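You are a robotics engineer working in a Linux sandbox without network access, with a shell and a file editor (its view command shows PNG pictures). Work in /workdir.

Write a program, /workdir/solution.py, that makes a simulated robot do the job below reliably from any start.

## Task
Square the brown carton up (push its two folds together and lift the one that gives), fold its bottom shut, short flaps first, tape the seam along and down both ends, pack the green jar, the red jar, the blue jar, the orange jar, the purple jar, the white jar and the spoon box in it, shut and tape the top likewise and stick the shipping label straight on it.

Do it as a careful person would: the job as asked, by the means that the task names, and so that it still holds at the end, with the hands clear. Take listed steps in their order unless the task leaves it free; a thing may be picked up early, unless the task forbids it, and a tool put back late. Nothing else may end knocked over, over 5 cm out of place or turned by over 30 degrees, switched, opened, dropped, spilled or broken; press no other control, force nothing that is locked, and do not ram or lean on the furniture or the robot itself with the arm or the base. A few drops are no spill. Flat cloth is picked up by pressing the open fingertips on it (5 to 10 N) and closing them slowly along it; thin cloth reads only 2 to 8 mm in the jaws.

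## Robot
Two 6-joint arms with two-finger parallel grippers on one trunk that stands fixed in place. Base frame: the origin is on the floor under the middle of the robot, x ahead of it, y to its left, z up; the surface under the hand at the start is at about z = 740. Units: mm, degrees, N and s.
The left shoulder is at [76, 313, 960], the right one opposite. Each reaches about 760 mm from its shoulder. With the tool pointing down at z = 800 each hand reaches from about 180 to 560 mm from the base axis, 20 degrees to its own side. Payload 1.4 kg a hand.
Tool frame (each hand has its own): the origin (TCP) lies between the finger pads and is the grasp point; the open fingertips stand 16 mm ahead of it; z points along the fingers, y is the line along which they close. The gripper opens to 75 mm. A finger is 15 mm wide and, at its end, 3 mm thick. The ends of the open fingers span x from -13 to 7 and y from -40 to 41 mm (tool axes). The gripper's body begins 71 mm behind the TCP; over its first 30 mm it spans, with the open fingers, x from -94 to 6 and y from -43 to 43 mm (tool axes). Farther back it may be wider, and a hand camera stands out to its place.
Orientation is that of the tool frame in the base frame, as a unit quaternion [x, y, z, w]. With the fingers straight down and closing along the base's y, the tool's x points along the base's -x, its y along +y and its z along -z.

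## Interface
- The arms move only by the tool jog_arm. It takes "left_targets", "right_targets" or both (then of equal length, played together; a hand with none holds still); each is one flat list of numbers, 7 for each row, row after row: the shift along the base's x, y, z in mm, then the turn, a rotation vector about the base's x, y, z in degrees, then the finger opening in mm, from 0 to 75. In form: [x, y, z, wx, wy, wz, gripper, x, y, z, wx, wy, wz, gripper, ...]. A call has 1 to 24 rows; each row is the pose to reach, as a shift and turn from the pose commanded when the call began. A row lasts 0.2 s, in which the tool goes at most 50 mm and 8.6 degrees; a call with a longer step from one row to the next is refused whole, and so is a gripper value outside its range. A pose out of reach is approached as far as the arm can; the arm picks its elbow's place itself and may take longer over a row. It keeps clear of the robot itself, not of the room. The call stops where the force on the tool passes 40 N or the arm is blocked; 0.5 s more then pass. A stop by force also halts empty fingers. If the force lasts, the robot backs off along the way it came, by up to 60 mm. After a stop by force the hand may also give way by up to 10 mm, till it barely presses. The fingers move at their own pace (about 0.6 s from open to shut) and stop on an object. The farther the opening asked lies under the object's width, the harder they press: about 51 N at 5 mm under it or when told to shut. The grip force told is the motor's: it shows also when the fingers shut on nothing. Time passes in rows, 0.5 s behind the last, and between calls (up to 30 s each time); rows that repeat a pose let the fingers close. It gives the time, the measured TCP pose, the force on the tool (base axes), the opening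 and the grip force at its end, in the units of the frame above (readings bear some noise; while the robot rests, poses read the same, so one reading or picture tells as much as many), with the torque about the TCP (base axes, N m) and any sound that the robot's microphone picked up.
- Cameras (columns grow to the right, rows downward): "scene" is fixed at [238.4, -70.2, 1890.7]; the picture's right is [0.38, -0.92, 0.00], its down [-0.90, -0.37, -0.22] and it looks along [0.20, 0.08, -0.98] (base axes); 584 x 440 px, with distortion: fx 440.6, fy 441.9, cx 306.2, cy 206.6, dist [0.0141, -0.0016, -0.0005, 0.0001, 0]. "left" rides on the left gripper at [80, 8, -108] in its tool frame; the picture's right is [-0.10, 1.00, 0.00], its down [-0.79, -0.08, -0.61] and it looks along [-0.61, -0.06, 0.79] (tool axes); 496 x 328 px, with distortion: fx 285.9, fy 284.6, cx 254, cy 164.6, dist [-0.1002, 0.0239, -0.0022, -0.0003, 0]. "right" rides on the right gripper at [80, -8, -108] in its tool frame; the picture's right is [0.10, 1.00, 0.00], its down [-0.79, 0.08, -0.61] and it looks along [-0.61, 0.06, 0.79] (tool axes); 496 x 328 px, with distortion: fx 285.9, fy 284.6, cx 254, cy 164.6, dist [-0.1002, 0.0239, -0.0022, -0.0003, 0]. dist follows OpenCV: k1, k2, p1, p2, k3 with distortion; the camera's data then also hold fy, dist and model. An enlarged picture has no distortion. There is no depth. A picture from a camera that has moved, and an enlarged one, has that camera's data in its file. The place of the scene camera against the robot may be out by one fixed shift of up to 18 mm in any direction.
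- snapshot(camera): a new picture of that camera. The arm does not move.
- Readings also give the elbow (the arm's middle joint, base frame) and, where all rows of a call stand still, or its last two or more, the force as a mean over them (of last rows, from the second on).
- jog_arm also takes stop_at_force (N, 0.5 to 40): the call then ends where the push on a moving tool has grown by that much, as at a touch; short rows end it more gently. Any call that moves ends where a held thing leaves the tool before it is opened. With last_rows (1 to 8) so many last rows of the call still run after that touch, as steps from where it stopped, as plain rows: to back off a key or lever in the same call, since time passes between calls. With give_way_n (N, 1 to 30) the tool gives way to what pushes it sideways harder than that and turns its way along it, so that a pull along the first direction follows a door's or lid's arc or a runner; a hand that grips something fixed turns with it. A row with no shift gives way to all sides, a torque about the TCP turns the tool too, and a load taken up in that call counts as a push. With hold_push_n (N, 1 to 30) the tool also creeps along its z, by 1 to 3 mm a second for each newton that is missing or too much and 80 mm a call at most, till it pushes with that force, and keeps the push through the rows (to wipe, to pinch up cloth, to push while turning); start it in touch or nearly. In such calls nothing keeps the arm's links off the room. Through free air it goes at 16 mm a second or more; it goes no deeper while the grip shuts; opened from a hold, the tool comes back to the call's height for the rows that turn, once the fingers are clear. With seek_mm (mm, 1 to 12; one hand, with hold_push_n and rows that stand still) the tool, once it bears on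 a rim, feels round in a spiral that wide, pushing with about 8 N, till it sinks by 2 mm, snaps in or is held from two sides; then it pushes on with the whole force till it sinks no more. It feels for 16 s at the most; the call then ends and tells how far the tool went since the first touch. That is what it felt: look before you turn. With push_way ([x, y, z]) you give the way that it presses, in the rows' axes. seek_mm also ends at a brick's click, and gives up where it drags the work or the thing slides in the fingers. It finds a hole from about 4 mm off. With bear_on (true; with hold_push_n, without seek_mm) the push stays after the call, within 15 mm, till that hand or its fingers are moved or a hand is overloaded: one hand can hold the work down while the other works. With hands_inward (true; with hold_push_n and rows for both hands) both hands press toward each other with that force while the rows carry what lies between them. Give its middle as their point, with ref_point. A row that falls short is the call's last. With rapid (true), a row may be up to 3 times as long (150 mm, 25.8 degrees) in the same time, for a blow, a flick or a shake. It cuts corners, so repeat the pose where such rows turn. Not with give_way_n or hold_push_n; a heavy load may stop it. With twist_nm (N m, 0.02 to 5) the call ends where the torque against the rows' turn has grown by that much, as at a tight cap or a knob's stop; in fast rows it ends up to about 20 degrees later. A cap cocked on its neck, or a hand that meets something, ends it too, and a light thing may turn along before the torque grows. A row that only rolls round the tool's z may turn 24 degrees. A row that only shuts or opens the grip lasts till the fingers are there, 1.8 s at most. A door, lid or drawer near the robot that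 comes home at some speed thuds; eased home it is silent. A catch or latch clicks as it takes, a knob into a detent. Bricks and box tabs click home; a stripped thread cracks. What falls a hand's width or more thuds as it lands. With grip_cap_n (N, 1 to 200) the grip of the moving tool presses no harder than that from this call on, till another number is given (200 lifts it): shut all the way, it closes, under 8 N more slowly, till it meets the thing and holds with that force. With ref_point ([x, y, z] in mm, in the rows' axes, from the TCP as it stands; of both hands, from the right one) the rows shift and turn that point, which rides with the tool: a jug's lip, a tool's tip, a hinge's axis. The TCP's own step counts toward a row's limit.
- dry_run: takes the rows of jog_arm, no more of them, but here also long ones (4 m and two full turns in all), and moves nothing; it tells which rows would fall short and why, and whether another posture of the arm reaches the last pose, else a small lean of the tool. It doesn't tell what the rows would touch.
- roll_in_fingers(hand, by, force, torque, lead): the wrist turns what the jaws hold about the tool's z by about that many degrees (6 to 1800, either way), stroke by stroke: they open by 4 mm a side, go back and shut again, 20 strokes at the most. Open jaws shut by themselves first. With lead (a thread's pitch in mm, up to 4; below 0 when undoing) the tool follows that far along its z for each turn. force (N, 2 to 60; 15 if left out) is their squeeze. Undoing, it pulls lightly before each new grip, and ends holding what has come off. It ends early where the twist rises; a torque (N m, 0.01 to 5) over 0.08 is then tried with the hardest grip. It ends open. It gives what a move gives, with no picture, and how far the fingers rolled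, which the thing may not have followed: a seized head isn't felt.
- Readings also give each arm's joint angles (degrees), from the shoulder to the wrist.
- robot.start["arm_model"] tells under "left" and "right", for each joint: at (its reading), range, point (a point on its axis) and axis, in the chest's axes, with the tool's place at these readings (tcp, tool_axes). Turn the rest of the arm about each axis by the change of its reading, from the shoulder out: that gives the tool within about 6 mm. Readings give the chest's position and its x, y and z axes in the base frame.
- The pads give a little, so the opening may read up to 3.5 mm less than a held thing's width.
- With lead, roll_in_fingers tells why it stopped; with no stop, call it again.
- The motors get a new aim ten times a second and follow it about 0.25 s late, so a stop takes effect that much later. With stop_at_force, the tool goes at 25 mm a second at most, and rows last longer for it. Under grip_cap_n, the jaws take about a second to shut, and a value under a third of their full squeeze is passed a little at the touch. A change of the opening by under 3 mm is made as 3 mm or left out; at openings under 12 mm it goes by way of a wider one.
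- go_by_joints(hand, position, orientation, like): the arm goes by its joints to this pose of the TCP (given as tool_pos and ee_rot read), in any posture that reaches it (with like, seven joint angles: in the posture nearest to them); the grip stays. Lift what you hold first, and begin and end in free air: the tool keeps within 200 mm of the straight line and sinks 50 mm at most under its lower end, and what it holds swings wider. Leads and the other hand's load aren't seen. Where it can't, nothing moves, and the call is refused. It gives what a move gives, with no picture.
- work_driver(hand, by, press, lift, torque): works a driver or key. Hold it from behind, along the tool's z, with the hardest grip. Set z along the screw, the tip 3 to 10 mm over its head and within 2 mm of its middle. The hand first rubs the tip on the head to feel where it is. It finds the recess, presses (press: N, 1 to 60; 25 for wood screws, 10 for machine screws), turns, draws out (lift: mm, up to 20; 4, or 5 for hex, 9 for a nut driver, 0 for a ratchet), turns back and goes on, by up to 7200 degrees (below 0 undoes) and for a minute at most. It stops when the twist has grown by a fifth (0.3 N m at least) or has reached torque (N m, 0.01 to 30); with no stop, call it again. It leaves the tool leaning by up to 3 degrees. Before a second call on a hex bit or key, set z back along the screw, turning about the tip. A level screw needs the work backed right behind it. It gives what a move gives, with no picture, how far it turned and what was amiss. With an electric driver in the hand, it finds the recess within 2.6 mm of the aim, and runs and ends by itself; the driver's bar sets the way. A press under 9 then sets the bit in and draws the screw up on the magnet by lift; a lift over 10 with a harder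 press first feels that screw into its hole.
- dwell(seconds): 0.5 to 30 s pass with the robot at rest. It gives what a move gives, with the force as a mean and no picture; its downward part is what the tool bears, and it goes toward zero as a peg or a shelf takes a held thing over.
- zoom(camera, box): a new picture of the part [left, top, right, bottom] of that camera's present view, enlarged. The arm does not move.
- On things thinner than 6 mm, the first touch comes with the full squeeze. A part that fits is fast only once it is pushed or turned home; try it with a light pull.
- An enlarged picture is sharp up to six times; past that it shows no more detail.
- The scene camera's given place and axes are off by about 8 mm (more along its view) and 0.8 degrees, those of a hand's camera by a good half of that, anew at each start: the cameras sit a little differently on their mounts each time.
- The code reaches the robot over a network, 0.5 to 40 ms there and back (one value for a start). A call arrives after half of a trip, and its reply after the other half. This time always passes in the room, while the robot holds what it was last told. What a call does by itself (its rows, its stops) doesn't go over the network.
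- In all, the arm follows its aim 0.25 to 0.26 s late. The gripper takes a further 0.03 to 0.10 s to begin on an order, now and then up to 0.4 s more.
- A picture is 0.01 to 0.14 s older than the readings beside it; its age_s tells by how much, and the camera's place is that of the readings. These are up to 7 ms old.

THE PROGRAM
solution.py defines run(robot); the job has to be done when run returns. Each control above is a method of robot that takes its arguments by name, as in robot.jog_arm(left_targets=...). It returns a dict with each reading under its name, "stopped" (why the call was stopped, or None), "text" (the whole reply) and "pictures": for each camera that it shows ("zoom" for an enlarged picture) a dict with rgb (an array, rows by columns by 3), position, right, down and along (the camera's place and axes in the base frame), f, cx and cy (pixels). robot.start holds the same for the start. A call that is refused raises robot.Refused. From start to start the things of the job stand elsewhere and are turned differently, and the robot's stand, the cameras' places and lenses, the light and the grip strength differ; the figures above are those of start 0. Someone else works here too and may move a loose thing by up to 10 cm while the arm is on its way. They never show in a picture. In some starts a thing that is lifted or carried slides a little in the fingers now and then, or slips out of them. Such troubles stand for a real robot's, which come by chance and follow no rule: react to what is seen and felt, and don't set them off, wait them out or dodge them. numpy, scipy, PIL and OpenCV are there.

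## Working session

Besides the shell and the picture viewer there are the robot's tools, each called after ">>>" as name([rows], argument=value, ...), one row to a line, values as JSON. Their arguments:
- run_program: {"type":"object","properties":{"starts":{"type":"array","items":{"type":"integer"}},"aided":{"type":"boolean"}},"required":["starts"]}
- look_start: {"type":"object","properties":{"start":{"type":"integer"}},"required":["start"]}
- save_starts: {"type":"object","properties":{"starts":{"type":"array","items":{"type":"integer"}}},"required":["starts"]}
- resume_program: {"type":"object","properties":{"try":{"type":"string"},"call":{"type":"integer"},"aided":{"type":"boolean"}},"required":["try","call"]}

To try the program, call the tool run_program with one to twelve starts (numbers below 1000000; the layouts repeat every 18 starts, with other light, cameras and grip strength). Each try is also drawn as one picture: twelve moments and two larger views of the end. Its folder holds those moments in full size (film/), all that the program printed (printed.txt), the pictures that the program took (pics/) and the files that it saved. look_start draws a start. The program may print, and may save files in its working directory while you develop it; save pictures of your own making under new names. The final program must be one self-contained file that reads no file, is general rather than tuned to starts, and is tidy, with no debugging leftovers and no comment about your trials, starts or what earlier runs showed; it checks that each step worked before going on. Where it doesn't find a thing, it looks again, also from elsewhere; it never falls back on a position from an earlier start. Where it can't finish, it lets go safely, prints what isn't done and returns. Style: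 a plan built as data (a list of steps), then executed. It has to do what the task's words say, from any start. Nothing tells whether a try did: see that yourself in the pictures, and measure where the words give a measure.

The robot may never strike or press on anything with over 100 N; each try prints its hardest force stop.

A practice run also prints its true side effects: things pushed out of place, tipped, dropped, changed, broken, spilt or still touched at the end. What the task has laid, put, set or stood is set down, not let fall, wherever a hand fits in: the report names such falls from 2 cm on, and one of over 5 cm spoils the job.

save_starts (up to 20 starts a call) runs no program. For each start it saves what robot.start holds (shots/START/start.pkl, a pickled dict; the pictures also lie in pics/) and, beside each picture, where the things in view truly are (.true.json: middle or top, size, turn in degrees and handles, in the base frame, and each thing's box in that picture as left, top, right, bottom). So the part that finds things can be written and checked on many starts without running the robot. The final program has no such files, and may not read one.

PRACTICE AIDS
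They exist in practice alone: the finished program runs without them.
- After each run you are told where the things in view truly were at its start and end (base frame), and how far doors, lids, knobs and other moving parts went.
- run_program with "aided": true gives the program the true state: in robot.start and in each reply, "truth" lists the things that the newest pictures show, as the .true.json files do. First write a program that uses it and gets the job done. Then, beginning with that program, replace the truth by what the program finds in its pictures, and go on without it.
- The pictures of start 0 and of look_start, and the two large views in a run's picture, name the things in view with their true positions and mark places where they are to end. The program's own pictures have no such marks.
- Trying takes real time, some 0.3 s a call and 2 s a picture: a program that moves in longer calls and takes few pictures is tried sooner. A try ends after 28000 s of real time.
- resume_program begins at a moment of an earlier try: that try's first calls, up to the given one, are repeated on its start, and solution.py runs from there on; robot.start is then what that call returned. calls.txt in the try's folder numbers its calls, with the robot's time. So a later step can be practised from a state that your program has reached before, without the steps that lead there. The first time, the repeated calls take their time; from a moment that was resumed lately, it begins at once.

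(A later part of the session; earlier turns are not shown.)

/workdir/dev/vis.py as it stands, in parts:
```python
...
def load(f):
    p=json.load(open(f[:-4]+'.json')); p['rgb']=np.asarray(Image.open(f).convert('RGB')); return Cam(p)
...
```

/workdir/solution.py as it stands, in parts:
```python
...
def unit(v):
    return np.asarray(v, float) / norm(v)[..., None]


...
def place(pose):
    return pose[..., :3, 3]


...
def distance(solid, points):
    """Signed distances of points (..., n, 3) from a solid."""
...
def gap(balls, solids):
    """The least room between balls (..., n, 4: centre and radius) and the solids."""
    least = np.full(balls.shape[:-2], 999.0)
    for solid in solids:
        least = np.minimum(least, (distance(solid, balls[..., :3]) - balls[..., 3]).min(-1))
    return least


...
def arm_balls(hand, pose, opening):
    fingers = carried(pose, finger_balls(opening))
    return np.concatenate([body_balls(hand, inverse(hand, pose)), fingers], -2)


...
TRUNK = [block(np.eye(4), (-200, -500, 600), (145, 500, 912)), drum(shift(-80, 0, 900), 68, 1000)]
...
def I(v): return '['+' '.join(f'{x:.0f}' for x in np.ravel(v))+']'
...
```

>>> run_program(starts=[6], aided=true)

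```text
start 6: the program ran to its end; ended at 4 s after 260 calls; force stops 0; side effects: none; picture: runs/044_start6/film.png
truly, at the start (base frame, mm): brown carton middle [373.0, 5.0, 742.0], turned -90.0 degrees; green jar middle [244.0, 161.0, 768.0], turned 162.0 degrees; brown carton inside top [333.0, 5.0, 818.0], turned -90.0 degrees; red jar middle [242.0, 236.0, 768.0], turned 97.0 degrees; blue jar middle [449.0, 180.0, 768.0], turned 134.0 degrees; orange jar middle [317.0, 239.0, 768.0], turned -89.0 degrees; purple jar middle [575.0, 93.0, 768.0], turned -171.0 degrees; white jar middle [446.0, 279.0, 768.0], turned -28.0 degrees; spoon box middle [600.0, 204.0, 756.0], turned 100.0 degrees; shipping label middle [483.0, -465.0, 815.0], turned -90.0 degrees; brown carton front bottom flap middle [289.0, 5.0, 742.0], turned to 0.0 degrees (shut 90.0, open 0.0); brown carton left bottom flap middle [293.0, 40.0, 748.0], turned to 0.0 degrees (shut 90.0, open 0.0); brown carton back bottom flap middle [289.0, -145.0, 751.0], turned to 0.0 degrees (shut 90.0, open 0.0); brown carton left wall middle [373.0, 40.0, 748.0], turned to 2.0 degrees (shut 90.0, open 0.0); brown carton back wall middle [373.0, -145.0, 751.0], turned to 178.0 degrees (shut 90.0, open 0.0); brown carton right bottom flap middle [293.0, -180.0, 744.0], turned to -0.0 degrees (shut 90.0, open 0.0)
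truly, at the end (base frame, mm): brown carton middle [373.0, 5.0, 742.0], turned -90.0 degrees; green jar middle [244.0, 161.0, 768.0], turned 162.0 degrees; brown carton inside top [333.0, 5.0, 818.0], turned -90.0 degrees; red jar middle [242.0, 236.0, 768.0], turned 97.0 degrees; blue jar middle [449.0, 180.0, 768.0], turned 134.0 degrees; orange jar middle [317.0, 239.0, 768.0], turned -89.0 degrees; purple jar middle [575.0, 93.0, 768.0], turned -171.0 degrees; white jar middle [446.0, 279.0, 768.0], turned -28.0 degrees; spoon box middle [600.0, 204.0, 756.0], turned 100.0 degrees; shipping label middle [483.0, -465.0, 815.0], turned -90.0 degrees; brown carton front bottom flap middle [289.0, 5.0, 742.0], turned to 0.0 degrees (shut 90.0, open 0.0); brown carton left bottom flap middle [293.0, 40.0, 748.0], turned to 0.0 degrees (shut 90.0, open 0.0); brown carton back bottom flap middle [289.0, -145.0, 751.0], turned to 0.0 degrees (shut 90.0, open 0.0); brown carton left wall middle [373.0, 40.0, 748.0], turned to 2.0 degrees (shut 90.0, open 0.0); brown carton back wall middle [373.0, -145.0, 751.0], turned to 178.0 degrees (shut 90.0, open 0.0); brown carton right bottom flap middle [293.0, -180.0, 744.0], turned to -0.0 degrees (shut 90.0, open 0.0)
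truly, parts that move: brown carton front bottom flap turns from 90 (shut) to 0 (open) degrees: 0 at the start, 0 to 0 on the way, 0 at the end; brown carton left bottom flap turns from 90 (shut) to 0 (open) degrees: 0 at the start, 0 to 0 on the way, 0 at the end; brown carton back bottom flap turns from 90 (shut) to 0 (open) degrees: 0 at the start, 0 to 0 on the way, 0 at the end; brown carton left wall turns from 90 (shut) to 0 (open) degrees: 2 at the start, 2 to 2 on the way, 2 at the end; brown carton back wall turns from 90 (shut) to 0 (open) degrees: 178 at the start, 178 to 178 on the way, 178 at the end; brown carton right bottom flap turns from 90 (shut) to 0 (open) degrees: -0 at the start, -0 to -0 on the way, -0 at the end
0 left hand would fall short: row 13, 14, 15, 16, 17, 18, 19, 20, 21, 22, 23 (row 13: the arm would meet the robot's body; short by 6.0 mm and 0.0 degrees; no clear posture reaches the last pose from here)
```

```bash
cd /workdir; cat > dev/t24.py <<'EOF'
import sys,pickle,time; sys.path.insert(0,'/workdir')
from solution import *
O=pickle.load(open('runs/044_start6/probe.pkl','rb')); rows=[]
names=['upper']*3+['fore']*5+['wrist']*2+['plate']*20+['cyl']*3+['knob']+['bar']*4+['cam']+['finger']*200
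for h,P,t in O:
    m=re.search(r"\(row (\d+): the arm would meet the robot's body",t)
    if not m: rows.append(None); print('none' if 'short' not in t else t[20:110],I(place(P[-1])),I(gap(arm_balls(h,P[-1],75),TRUNK))); continue
    k=int(m[1])-1
    if k<4: continue
    B=arm_balls(h,P[k-1],75); dd=distance(TRUNK[0],B[:,:3])-B[:,3]; j=dd.argmin(); u=unit(place(P[5]-P[4]))
    rows.append((names[j],'x' if u[0]<-.5 else 'z',dd[j],*B[j,:3],h,P[k-1]))
rows=[r for r in rows if r]; pickle.dump(rows,open('/tmp/rows.pkl','wb'))
for key in sorted({r[:2] for r in rows}):
    q=[r for r in rows if r[:2]==key]; v=np.array([r[2] for r in q]); print(key,len(q),I(np.percentile(v,[0,25,50,75,100])))
for r in sorted(rows,key=lambda r:-r[2])[:8]: print(r[:2],I(r[2:6]),r[6])
EOF
python3 dev/t24.py | tail -42
```

```text
 short: row 3, 4, 5, 6, 7, 8, 9, 10, 11, 12, 13, 14, 15, 16, 17, 18, 19, 20, 21, 22, 23 (r [266 46 823] [-19]
none [235 -20 780] [-7]
none [207 260 757] [-3]
none [166 184 889] [-20]
none [239 433 763] [-25]
none [240 -449 776] [-3]
none [244 -48 840] [-6]
 short: row 3, 4, 5, 6, 7, 8, 9, 10, 11, 12, 13, 14, 15, 16, 17, 18, 19, 20, 21, 22, 23 (r [207 183 822] [-25]
 short: row 2, 3, 4, 5, 6, 7, 8, 9, 10, 11, 12, 13, 14, 15, 16, 17, 18, 19, 20, 21, 22, 23 [170 -19 832] [-25]
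none [137 466 921] [-25]
none [258 -210 835] [-12]
none [256 415 793] [-25]
none [150 -49 893] [-23]
 short: row 3, 4, 5, 6, 7, 8, 9, 10, 11, 12, 13, 14, 15, 16, 17, 18, 19, 20, 21, 22, 23 (r [172 130 832] [-26]
none [268 300 884] [-23]
none [151 -416 882] [-25]
none [182 465 898] [-14]
none [222 428 913] [-24]
 short: row 2, 3, 4, 5, 6, 7, 8, 9, 10, 11, 12, 13, 14, 15, 16, 17, 18, 19, 20, 21, 22, 23 [213 -44 817] [-8]
 short: row 3, 4, 5, 6, 7, 8, 9, 10, 11, 12, 13, 14, 15, 16, 17, 18, 19, 20, 21, 22, 23 (r [173 75 779] [-24]
none [239 -222 837] [-19]
 short: row 3, 4, 5, 6, 7, 8, 9, 10, 11, 12, 13, 14, 15, 16, 17, 18, 19, 20, 21, 22, 23 (r [193 93 782] [-24]
none [114 -460 912] [-26]
 short: row 3, 4, 5, 6, 7, 8, 9, 10, 11, 12, 13, 14, 15, 16, 17, 18, 19, 20, 21, 22, 23 (r [228 21 825] [-1]
none [258 431 782] [-6]
l short: row 3, 4, 17, 18, 19, 20, 21, 22, 23 (row 3: the arm would meet the other arm; sh [266 9 850] [-28]
none [156 -285 876] [-26]
 short: row 2, 3, 4, 5, 6, 7, 8, 9, 10, 11, 12, 13, 14, 15, 16, 17, 18, 19, 20, 21, 22, 23 [261 66 806] [-25]
('cam', 'x') 29 [-18 -2 4 10 21]
('cam', 'z') 3 [-17 -13 -10 -6 -2]
('cyl', 'x') 2 [-7 -1 5 11 17]
('finger', 'x') 101 [-22 -0 12 19 51]
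('finger', 'z') 6 [3 8 20 26 43]
('plate', 'x') 6 [-1 8 10 19 24]
('finger', 'x') [51 198 283 845] left
('finger', 'x') [48 205 342 901] left
('finger', 'z') [43 117 252 956] left
('finger', 'x') [30 185 381 917] left
('finger', 'z') [26 144 -382 940] right
('finger', 'z') [25 163 238 933] left
('finger', 'x') [24 181 323 849] left
('finger', 'x') [24 181 -83 839] right
```

```bash
cd /workdir; ls; wc -l src/*.py dev/*.py
```

```text
__pycache__
dev
pics
runs
shots
solution.py
src
start0
   178 src/a_geometry.py
   117 src/b_arm.py
   309 src/c_motion.py
    61 src/d_carton.py
   223 src/m_fold.py
    98 src/n_tape.py
   158 src/o_pack.py
    15 src/p_label.py
   100 dev/aid.py
    51 dev/ba.py
    29 dev/ba2.py
    54 dev/cal.py
    13 dev/e1.py
    20 dev/e2.py
    16 dev/e3.py
    12 dev/e4.py
    21 dev/e5.py
    17 dev/e6.py
    38 dev/e7.py
    16 dev/f1.py
     6 dev/f2.py
    19 dev/f3.py
     9 dev/f4.py
    27 dev/fake.py
    47 dev/fit1.py
    34 dev/fit2.py
    12 dev/lay.py
   195 dev/lib.py
    18 dev/mont.py
    28 dev/pat.py
    23 dev/plot.py
     8 dev/rl.py
     7 dev/t1.py
    16 dev/t10.py
     9 dev/t11.py
    11 dev/t12.py
    16 dev/t13.py
    13 dev/t14.py
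     5 dev/t15.py
     9 dev/t2.py
    15 dev/t20.py
    12 dev/t21.py
    11 dev/t22.py
     5 dev/t23.py
    15 dev/t24.py
    16 dev/t3.py
     6 dev/t4.py
    13 dev/t5.py
     9 dev/t6.py
     7 dev/t7.py
    30 dev/t8.py
     9 dev/t9.py
    47 dev/vis.py
    16 dev/x1.py
    11 dev/x10.py
    18 dev/x11.py
    21 dev/x2.py
    79 dev/x3.py
    25 dev/x4.py
    21 dev/x5.py
    18 dev/x6.py
    14 dev/x7.py
    22 dev/x8.py
    12 dev/x9.py
  2510 total
```

```bash
cd /workdir; cat src/a_geometry.py src/b_arm.py src/c_motion.py
```

```text
"""Square, fold, tape, pack and label a shipping carton with two soft-jointed arms.

Lengths are in mm, angles in degrees, forces in N. A pose is a 4 x 4 matrix in the base frame;
most functions also take whole arrays of poses, so that many ways of doing a step can be
compared at once.
"""
import itertools
import re
from collections import namedtuple

import cv2
import numpy as np
from scipy import ndimage, sparse, spatial
from scipy.optimize import least_squares
from scipy.spatial.transform import Rotation


class Trouble(Exception):
    """A step could not be done, or did not have its effect."""


def expect(holds, otherwise):
    if not holds:
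        raise Trouble(otherwise)


# ---------------------------------------------------------------------------------------------
# Geometry
# ---------------------------------------------------------------------------------------------

X, Y, Z = np.eye(3)
DOWN = np.diag([-1.0, 1.0, -1.0, 1.0])
TABLE = 740.0


def vec(*parts):
    return np.stack(np.broadcast_arrays(*parts), -1).astype(float)


def sin(angle):
    return np.sin(np.radians(angle))


def cos(angle):
    return np.cos(np.radians(angle))


def atan2(y, x):
    return np.degrees(np.arctan2(y, x))


def wrap(angle, period=360):
    return (angle + period / 2) % period - period / 2


def norm(v):
    return np.linalg.norm(v, axis=-1)


def unit(v):
    return np.asarray(v, float) / norm(v)[..., None]


def shift(*parts):
    """A pure shift, from a vector or from its three parts."""
    offset = vec(*parts) if len(parts) == 3 else np.asarray(parts[0], float)
    pose = np.broadcast_to(np.eye(4), offset.shape[:-1] + (4, 4)).copy()
    pose[..., :3, 3] = offset
    return pose


def rot(axis, angle):
    """A pure turn about a unit axis."""
    cross = np.zeros((4, 4))
    cross[:3, :3] = np.cross(np.eye(3), axis)
    angle = np.asarray(angle, float)[..., None, None]
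    return np.eye(4) + sin(angle) * cross + (1 - cos(angle)) * (cross @ cross)


def twist(numbers):
    """The pose given by a shift and a rotation vector."""
    numbers = np.asarray(numbers, float)
    pose = shift(numbers[..., :3])
    pose[..., :3, :3] = Rotation.from_rotvec(numbers[..., 3:6], degrees=True).as_matrix()
    return pose


def turn_between(a, b):
    """The rotation vector, in base axes, that takes pose a to pose b."""
    turn = b[..., :3, :3] @ np.swapaxes(a[..., :3, :3], -1, -2)
    return Rotation.from_matrix(turn).as_rotvec(degrees=True)


def blend(a, b, share):
    """The poses at these shares of the straight way from a to b."""
    share = np.asarray(share, float)[..., None]
    pose = twist(np.concatenate([share * np.zeros(3), share * turn_between(a, b)], -1)) @ a
    pose[..., :3, 3] = place(a) + share * (place(b) - place(a))
    return pose


def inv(pose):
    back = np.zeros_like(pose)
    back[..., :3, :3] = np.swapaxes(pose[..., :3, :3], -1, -2)
    back[..., :3, 3] = -np.einsum('...ij,...j->...i', back[..., :3, :3], place(pose))
    back[..., 3, 3] = 1
    return back


def place(pose):
    return pose[..., :3, 3]


def heading(pose):
    return atan2(pose[..., 1, 0], pose[..., 0, 0])


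def along(pose, direction):
    return np.einsum('...ij,...j->...i', pose[..., :3, :3], np.asarray(direction, float))


def at(pose, point):
    return along(pose, point) + place(pose)


def on_table(x, y, yaw=0):
    return shift(x, y, TABLE) @ rot(Z, yaw)


def choices(**ranges):
    """All combinations of the named values, as one column of shape (n, 1) for each name."""
    columns = np.array(list(itertools.product(*ranges.values())), float).T[..., None]
    return namedtuple('Choices', ranges)(*columns)


Solid = namedtuple('Solid', 'pose half rounding', defaults=(0,))


def block(pose, low, high):
    """The solid between two corners given in this frame."""
    low, high = np.asarray(low, float), np.asarray(high, float)
    return Solid(pose @ shift((low + high) / 2), np.abs(high - low) / 2)


def drum(pose, radius, height):
    """An upright cylinder standing on the origin of this frame."""
    return Solid(pose @ shift(0, 0, height / 2), vec(radius, radius, height / 2), radius)


def distance(solid, points):
    """Signed distances of points (..., n, 3) from a solid."""
    local = (points - place(solid.pose)[..., None, :]) @ solid.pose[..., :3, :3]
    x, y, z = np.moveaxis(np.abs(local) - solid.half + solid.rounding * (X + Y), -1, 0)
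    side = np.hypot(np.maximum(x, 0), np.maximum(y, 0)) + np.minimum(np.maximum(x, y), 0)
    side -= solid.rounding
    return np.hypot(np.maximum(side, 0), np.maximum(z, 0)) + np.minimum(np.maximum(side, z), 0)


def gap(balls, solids):
    """The least room between balls (..., n, 4: centre and radius) and the solids."""
    least = np.full(balls.shape[:-2], 999.0)
    for solid in solids:
        least = np.minimum(least, (distance(solid, balls[..., :3]) - balls[..., 3]).min(-1))
    return least


def gap_between(a, b):
    """The least room between two sets of balls."""
    apart = norm(a[..., :, None, :3] - b[..., None, :, :3])
    return (apart - a[..., :, None, 3] - b[..., None, :, 3]).min((-1, -2))


def carried(pose, balls):
    """Balls given in a frame, in the base frame."""
    centres = balls[..., :3] @ np.swapaxes(pose[..., :3, :3], -1, -2) + place(pose)[..., None, :]
    return np.concatenate([centres, np.broadcast_to(balls[..., 3:], centres.shape[:-1] + (1,))], -1)


# ---------------------------------------------------------------------------------------------
# The arms: kinematics and shape
# ---------------------------------------------------------------------------------------------

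HANDS = ('left', 'right')
OTHER = {'left': 'right', 'right': 'left'}
SIDE = {'left': -1, 'right': 1}
BASE = {hand: vec(60, -300 * side, 960) for hand, side in SIDE.items()}
JOINT_LOW = vec(-148, -88, 2, -88, 2, -118)
JOINT_HIGH = vec(173, 118, 175, 88, 178, 118)
STIFFNESS = vec(300, 330, 250, 12, 12, 10) * 1000
UPPER_ARM, FOREARM, WRIST, WRIST_TO_TCP = 264, vec(-60, 0, 245), 74, vec(44, 0, 166.3)
LINK_WEIGHTS = ((1, 14.4, (0, 0, 132)), (2, 9.6, (-30, 0, 122)), (3, 4.6, (0, 0, 37)),
                (4, 3.9, (0, 0, 20)), (5, 6.9, (5, 0, 80)))
FLEX_PER_NM = vec(0, 0.05, 0.07, 0.3, 0.3, 0)
PLAY = vec(0, 0, 0, 0.1, 0.1, 0.2)
TIP = 16
FINGER_PROFILE = ((1.5, 3, -6), (12, 5.6, -15), (23, 8, -25), (36, 12.5, -36), (48, 17, -47),
                  (60, 21, -66), (71, 24, -93))


def joint_axes(hand):
    side = SIDE[hand]
    return np.array([side * Z, Y, Y, Y, side * X, side * Z])


def link_frames(hand, joints):
    """The frames of the six links, each with its origin on its joint."""
    angles = np.moveaxis(joints - vec(0, 0, 0, 0, 90, 0), -1, 0)
    offsets = (BASE[hand], 20 * X, UPPER_ARM * Z, FOREARM, WRIST * Z, 0 * Z)
    frames, frame = [], np.eye(4)
    for offset, axis, angle in zip(offsets, joint_axes(hand), angles):
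        frame = frame @ shift(offset) @ rot(axis, angle)
        frames.append(frame)
    return frames


def forward(hand, joints):
    return link_frames(hand, joints)[5] @ shift(WRIST_TO_TCP)


def inverse(hand, pose):
    """The joint angles for a pose; the elbow angle is negative where it is too far away."""
    wrist = at(pose, -WRIST_TO_TCP) - BASE[hand]
    swing = atan2(wrist[..., 1], wrist[..., 0])
    local = rot(Z, -swing) @ pose
    lean = np.degrees(np.arcsin(np.clip(-local[..., 1, 2], -1, 1)))
    slope = wrap(atan2(local[..., 0, 2], local[..., 2, 2]) - 120) + 120
    roll = heading(rot(X, -lean) @ rot(Y, -slope) @ local)
    out = np.hypot(wrist[..., 0], wrist[..., 1]) - 20 - WRIST * sin(slope)
    up = wrist[..., 2] - WRIST * cos(slope)
    lower, crank = norm(FOREARM), atan2(-FOREARM[0], FOREARM[2])
    cosine = (out ** 2 + up ** 2 - UPPER_ARM ** 2 - lower ** 2) / (2 * UPPER_ARM * lower)
    bend = np.degrees(np.arccos(np.clip(cosine, -1, 1)))
    shoulder = atan2(out, up) - atan2(lower * sin(bend), UPPER_ARM + lower * cos(bend))
    elbow = np.where(cosine < 1, bend + crank, -100 * cosine)
    side = SIDE[hand]
    return vec(side * swing, shoulder, elbow, slope - shoulder - elbow, 90 + side * lean, side * roll)


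def joint_room(joints):
    """Degrees left before the nearest joint limit; a nearly straight elbow counts as one."""
    room = np.minimum(joints - JOINT_LOW, JOINT_HIGH - joints)
    return np.minimum(room.min(-1), (joints[..., 2] - 22) / 2)


def joint_torques(hand, frames, point, force, link=5):
    """What a force at a point of this link does to each joint, in N mm."""
    torques = [(along(frame, axis) * np.cross(point - place(frame), force)).sum(-1) * (n <= link)
               for n, (frame, axis) in enumerate(zip(frames, joint_axes(hand)))]
    return vec(*torques)


def flex(hand, joints):
    """How far the arm's own weight bends the joints beyond their readings."""
    frames = link_frames(hand, joints)
    torque = sum(joint_torques(hand, frames, at(frames[link], middle), -weight * Z, link)
                 for link, weight, middle in LINK_WEIGHTS) / 1000
    return FLEX_PER_NM * torque + PLAY * np.tanh(torque / 0.1)


def finger_shape():
    """Balls that fill one finger, its inner face at y = 0; the first two are its tip."""
    return np.array([(x, thick / 2, TIP - depth, thick / 2)
                     for depth, thick, back in FINGER_PROFILE
                     for x in np.linspace(7 - thick / 2, back + thick / 2, 2 + int(depth ** 0.5 / 2.4))])


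FINGER = finger_shape()
HAND_BODY = np.array(
    [(x, y, -80, 14) for x in (-81, -56, -31, -6) for y in (-29, 0, 29)]
    + [(x, y, z, 2) for x in (-93, 6) for y in (-41, 41) for z in (-72, -90)]
    + [(-44, 0, z, 29) for z in (-110, -145, -180)] + [(-85, 0, -104, 14)]
    + [(x, 0, -127, 8) for x in (0, 20, 40, 60)] + [(90, 0, -125, 24)], float)
LINK_SHAPES = {1: np.array([(0, 0, z, 42) for z in (90, 180, 264)], float),
               2: np.array([(-60, 0, z, 42) for z in (10, 70, 130, 190, 245)], float),
               3: np.array([(-40, 0, 30, 38), (-65, 0, 74, 40)], float)}


def finger_balls(opening, first=0):
    """Both fingers in the tool frame, from ball number `first` on."""
    one = FINGER[first:] + np.asarray(opening, float)[..., None, None] * vec(0, 0.5, 0, 0)
    return np.concatenate([one, one * vec(1, -1, 1, 1)], -2)


def body_balls(hand, joints):
    """The arm and the hand without its fingers."""
    frames = link_frames(hand, joints)
    parts = [carried(frames[link], shape) for link, shape in LINK_SHAPES.items()]
    return np.concatenate(parts + [carried(frames[5] @ shift(WRIST_TO_TCP), HAND_BODY)], -2)


def arm_balls(hand, pose, opening):
    fingers = carried(pose, finger_balls(opening))
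    return np.concatenate([body_balls(hand, inverse(hand, pose)), fingers], -2)


# ---------------------------------------------------------------------------------------------
# Moving the arms. Aims are true poses; the errors of the readings and the give of the soft
# joints under a load or a wanted push are made up for in the commands.
# ---------------------------------------------------------------------------------------------

Aim = namedtuple('Aim', 'pose opening force', defaults=(None, (0, 0, 0)))
Option = namedtuple('Option', 'merit number way opening')
Load = namedtuple('Load', 'weight middle balls')
NO_LOAD = Load(0, 0 * Z, np.zeros((0, 4)))
ROWS_PER_CALL, ROW_SHIFT, ROW_TURN = 24, 48, 8.3
HOME = vec(-10, -5, 95, 70, 90, 0)
TRUNK = [block(np.eye(4), (-200, -500, 600), (145, 500, 912)), drum(shift(-80, 0, 900), 68, 1000)]


class Arm:
    """One arm: what it reads, what it was told, and how its readings err."""

    def __init__(self, hand, reply):
        self.hand = hand
        self.joint_error, self.base_error, self.camera_error = np.zeros(6), np.zeros(3), np.zeros(6)
        self.load, self.contact, self.trim = NO_LOAD, TIP * Z, np.zeros(6)
        self.read(reply)
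        self.opening = self.width
        self.accept()

    def read(self, reply):
        self.joints = np.delete(np.array(reply[self.hand + '_joint angles'], float), 2)
        self.reading = shift(reply[self.hand + '_tool_pos'])
        self.reading[:3, :3] = Rotation.from_quat(reply[self.hand + '_ee_rot']).as_matrix()
        self.width = reply[self.hand + '_width']

    def accept(self):
        """After a stop the robot takes the measured pose as the commanded one."""
        self.command, self.aim, self.force = self.reading, self.pose, np.zeros(3)

    @property
    def pose(self):
        rounding = place(self.reading) - place(forward(self.hand, self.joints))
        joints = self.joints + self.joint_error + flex(self.hand, self.joints)
        return shift(self.base_error + rounding) @ forward(self.hand, joints)

    def joints_for(self, pose):
        return inverse(self.hand, shift(-self.base_error) @ pose) - self.joint_error

    def pose_for(self, joints):
        return shift(self.base_error) @ forward(self.hand, joints + self.joint_error)

    def lead(self, joints, force):
        """How far the command must lead the joints to bear the load and push with this force."""
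        frames = link_frames(self.hand, joints)
        tool = frames[5] @ shift(WRIST_TO_TCP)
        torque = (joint_torques(self.hand, frames, at(tool, self.contact), force)
                  + joint_torques(self.hand, frames, at(tool, self.load.middle), self.load.weight * Z))
        return np.degrees(torque / STIFFNESS)

    def command_for(self, pose, force):
        joints = self.joints_for(pose)
        joints = joints - flex(self.hand, joints) + self.trim
        joints = joints + self.lead(joints, force)
        if (joints < JOINT_LOW).any() or (joints > JOINT_HIGH).any():
            raise Trouble(f'the {self.hand} arm cannot reach')
        return forward(self.hand, joints)

    def push(self):
        """The force that the contact point exerts, from how far the joints trail the command."""
        idle = self.lead(self.joints, np.zeros(3))
        trail = inverse(self.hand, self.command) - self.trim - self.joints - idle
        return np.linalg.lstsq((self.lead(self.joints, np.eye(3)) - idle).T, trail, rcond=None)[0]

    def trunk_room(self, joints):
        """The room from the trunk as the robot itself reckons it, by its readings."""
        return gap(arm_balls(self.hand, forward(self.hand, joints), 75), TRUNK)

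    def balls(self, pose=None, opening=None):
        pose = self.aim if pose is None else pose
        own = arm_balls(self.hand, pose, self.opening if opening is None else opening)
        return np.concatenate([own, carried(pose, self.load.balls)], -2)


class Cell:
    """The robot in its room."""

    def __init__(self, robot):
        self.robot = robot
        self.arms = {hand: Arm(hand, robot.start) for hand in HANDS}
        self.things = {'table': [block(np.eye(4), (-300, -1500, 600), (1500, 1500, TABLE))], 'robot': TRUNK}

    def call(self, control, **arguments):
        reply = getattr(self.robot, control)(**arguments)
        if 'left_joint angles' in reply:
            for arm in self.arms.values():
                arm.read(reply)
        return reply

    def set_box(self, pose=None, upper=None, lower=None):
        self.box = self.box if pose is None else pose
        self.upper, self.lower = upper or self.upper, lower or self.lower
        self.things['carton'] = box_solids(self.box, self.upper, self.lower)

    def set_item(self, name, pose):
        self.items[name], self.things[name] = pose, item_solids(name, pose)

    def bare(self, points):
        return (points[..., 0] > 240) & (points[..., 1] < 330)

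    def solids(self, *without):
        return [solid for name, parts in self.things.items() if name not in without for solid in parts]

    def move(self, speed=30, hold=0, stop_at_force=None, **ways):
        """Takes each named hand through its aims, in step with the other, at `speed` mm a row.

        Tells whether a touch ended the move; any other stop is trouble.
        """
        ways = {hand: [way] if isinstance(way, Aim) else list(way) for hand, way in ways.items()}
        now = {hand: Aim(self.arms[hand].aim, self.arms[hand].opening, self.arms[hand].force)
               for hand in ways}
        rows = []
        for aims in zip(*ways.values()):
            goal = {hand: Aim(now[hand].pose if aim.pose is None else aim.pose,
                              now[hand].opening if aim.opening is None else aim.opening,
                              np.asarray(aim.force, float)) for hand, aim in zip(ways, aims)}
            count = max(max(norm(place(goal[hand].pose) - place(now[hand].pose)) / speed,
                            norm(turn_between(now[hand].pose, goal[hand].pose)) / min(7.5, speed / 3),
                            norm(goal[hand].force - now[hand].force) / 4, 1) for hand in ways)
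            for share in np.linspace(0, 1, int(count + 0.99) + 1)[1:]:
                rows.append({hand: Aim(blend(now[hand].pose, goal[hand].pose, share), goal[hand].opening,
                                       now[hand].force + share * (goal[hand].force - now[hand].force))
                             for hand in ways})
            now = goal
        return self.play(rows + rows[-1:] * hold, stop_at_force)

    def play(self, rows, stop_at_force=None):
        """Sends rows of aims to the robot, adding rows wherever a step would be too long."""
        hands = list(rows[0])
        commands, last = [], {hand: self.arms[hand].command for hand in hands}
        for row in rows:
            goal = {hand: self.arms[hand].command_for(aim.pose, aim.force) for hand, aim in row.items()}
            count = max(max(norm(place(goal[hand]) - place(last[hand])) / ROW_SHIFT,
                            norm(turn_between(last[hand], goal[hand])) / ROW_TURN) for hand in hands)
            commands += [(row, {hand: blend(last[hand], goal[hand], share) for hand in hands})
                         for share in np.linspace(0, 1, int(count) + 2)[1:]]
            last = goal
        options = {'stop_at_force': stop_at_force} if stop_at_force else {}
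        for first in range(0, len(commands), ROWS_PER_CALL):
            part = commands[first:first + ROWS_PER_CALL]
            for hand in hands:
                start = self.arms[hand].command
                options[hand + '_targets'] = [
                    float(number) for row, poses in part for number in
                    (*place(poses[hand] - start), *turn_between(start, poses[hand]), row[hand].opening)]
            reply = self.call('jog_arm', **options)
            row, poses = part[-1]
            for hand in hands:
                arm = self.arms[hand]
                (arm.aim, arm.opening, arm.force), arm.command = row[hand], poses[hand]
            if reply['stopped'] or re.search('commanded pose is now|out of reach', reply['text']):
                for hand in hands:
                    self.arms[hand].accept()
                if stop_at_force and 'limit' not in str(reply['stopped']):
                    return True
                raise Trouble(reply['stopped'] or 'an arm fell short of its aim')
        return False

    def felt(self, hand):
        """The mean force that a resting hand exerts on its surroundings, less what it carries."""
        reply = self.call('dwell', seconds=0.6)
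        return -np.array(reply[hand + '_mean force']) - self.arms[hand].load.weight * Z

    def press(self, hand, direction, force, most=20):
        """Creeps on in this direction until the hand presses with the force; tells how far it went."""
        arm, gone = self.arms[hand], 0
        while gone < most and (missing := force - self.felt(hand) @ direction) > 0:
            step = np.clip(missing / 3, 0.7, 2)
            gone += step
            self.move(**{hand: Aim(shift(step * direction) @ arm.aim, None, arm.force)})
        return gone

    def grip(self, hand, opening):
        arm = self.arms[hand]
        self.move(hold=3, **{hand: Aim(None, opening, arm.force)})
        return arm.width

    def room(self, hand, poses, opening, without=(), touched=(), extra=()):
        """Joint room (degrees) and free room (mm) of ways (n, k, 4, 4) for one hand.

        Things named in `without` are left out; only the fingertips may reach those in `touched`.
        """
        arm = self.arms[hand]
        joints = arm.joints_for(poses)
        joint = joint_room(joints).min(-1)
        free, good = np.full(len(poses), -99.0), joint > 0
        poses, opening = poses[good], np.broadcast_to(opening, poses.shape[:2])[good]
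        body = np.concatenate([body_balls(hand, inverse(hand, poses)), carried(poses, arm.load.balls)], -2)
        solids = self.solids('table', *without) + list(extra)
        near = list(touched) + self.things['table']
        free[good] = np.min([gap(body, solids + near), gap(carried(poses, finger_balls(opening)), solids),
                             3 * gap(carried(poses, finger_balls(opening, 6)), near),
                             arm.trunk_room(joints[good])], 0).min(-1)
        return joint, free

    def options(self, hand, poses, opening, cost=0, **scene):
        """The feasible ones of several ways (n, k, 4, 4) for one hand, the best first."""
        merits = merit(*self.room(hand, poses, opening, **scene)) - np.ravel(cost)
        opening = np.broadcast_to(opening, poses.shape[:2])
        return [Option(merits[n], n, poses[n], opening[n])
                for n in np.argsort(-merits)[:40] if np.isfinite(merits[n])]

    def pair(self, left=None, right=None):
        """The best options for two hands that keep apart, and their merit; a hand with none stands still."""
        options = {hand: given if given is not None else
                   [Option(2, 0, self.arms[hand].aim[None], self.arms[hand].opening)]
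                   for hand, given in zip(HANDS, (left, right))}
        balls = {hand: [self.arms[hand].balls(option.way, option.opening) for option in options[hand]]
                 for hand in HANDS}
        sums = sorted(((a.merit + b.merit, i, j) for i, a in enumerate(options['left'])
                       for j, b in enumerate(options['right'])), reverse=True)
        top, picks = -np.inf, None
        for total, i, j in sums[:600]:
            if total <= top:
                break
            apart = gap_between(balls['left'][i], balls['right'][j]).min()
            if apart > 6 and (score := total - max(0, 1 - apart / 25)) > top:
                top, picks = score, {'left': options['left'][i], 'right': options['right'][j]}
        return top, picks

    def choose(self, hand, poses, opening, cost=0, **scene):
        """The best of several ways for one hand, with the other standing still."""
        return best([self.pair(**{hand: self.options(hand, poses, opening, cost, **scene)})])[hand]

    def travel(self, hand, pose, opening=None, without=()):
        """Takes a hand to a pose by a way that keeps clear of everything known."""
        arm = self.arms[hand]
        opening = arm.opening if opening is None else opening
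        solids, other = self.solids(*without), self.arms[OTHER[hand]].balls()

        def clearance(joints):
            balls = arm.balls(arm.pose_for(joints), max(opening, arm.opening))
            return np.min([gap(balls, solids), gap_between(balls, other) - 10, arm.trunk_room(joints)], 0)

        ends = np.array([arm.aim, pose])
        raised = shift(0, 0, vec(0, 50, 110, 190))[:, None] @ ends
        nodes = arm.joints_for(raised.reshape(-1, 4, 4))
        spread = np.random.default_rng(0).normal(0, 25, (90, 6))
        nodes = np.vstack([nodes, HOME, (nodes[0] + nodes[1] + HOME) / 3 + spread,
                           nodes[:2].repeat(15, 0) + spread[:30] / 2])
        nodes = nodes[(joint_room(nodes) > 4) | (np.arange(len(nodes)) < 2)]
        for wanted in (30, 15, 5):
            corners = find_way(nodes, clearance, wanted)
            if corners is not None:
                break
        else:
            raise Trouble(f'no free way for the {hand} arm')
        rows = []
        for a, b in zip(corners, corners[1:]):
            poses = arm.pose_for(np.linspace(a, b, 20))
            count = max(norm(np.diff(place(poses), axis=0)).max() / (25 if arm.load.weight else 40),
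                        norm(turn_between(poses[:-1], poses[1:])).max() / 7.5) * 19
            poses = arm.pose_for(np.linspace(a, b, int(count) + 2)[1:])
            rows += [{hand: Aim(step, opening, np.zeros(3))} for step in (*poses, poses[-1])]
        self.play(rows)

    def go_home(self, *hands):
        for hand in hands:
            self.travel(hand, self.arms[hand].pose_for(HOME))


def find_way(nodes, clearance, wanted):
    """The shortest chain of joint-space nodes from node 0 to node 1 that has enough room.

    Near the two ends, which may lie close to things, the room only has to grow steadily.
    """
    weights = vec(1, 1, 1, 0.5, 0.5, 0.3)
    lengths = norm((nodes[:, None] - nodes) * weights) + 10
    at_ends, checked = clearance(nodes[:2]) - 3, set()
    for _ in range(150):
        total, before = sparse.csgraph.dijkstra(lengths, indices=1, return_predecessors=True)
        if not np.isfinite(total[0]):
            return None
        chain = [0]
        while chain[-1] != 1:
            chain.append(before[chain[-1]])
        for a, b in zip(chain, chain[1:]):
            if (a, b) in checked:
                continue
            steps = np.linspace(nodes[a], nodes[b], int(lengths[a, b] / 1.5))
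            from_ends = norm((steps[:, None] - nodes[:2]) * weights)
            if (clearance(steps) < np.minimum(wanted, (at_ends + from_ends).min(-1))).any():
                lengths[a, b] = lengths[b, a] = np.inf
                break
            checked.add((a, b))
        else:
            return nodes[chain]
    return None


def merit(joint, free):
    """How good a way with this joint room and free room is; about 2 where both are ample."""
    score = np.minimum(joint / 12, 1) + np.minimum(free / 15, 1)
    score = score + (np.minimum(joint, 30) + np.minimum(free, 40)) / 300
    return np.where((joint > 3) & (free > 0), score, -np.inf)


def best(scored):
    """The plan with the highest merit among (merit, plan) pairs."""
    top, plan = max(scored, key=lambda entry: entry[0], default=(-np.inf, None))
    if not np.isfinite(top):
        raise Trouble('there is no room for the hands')
    return plan
```

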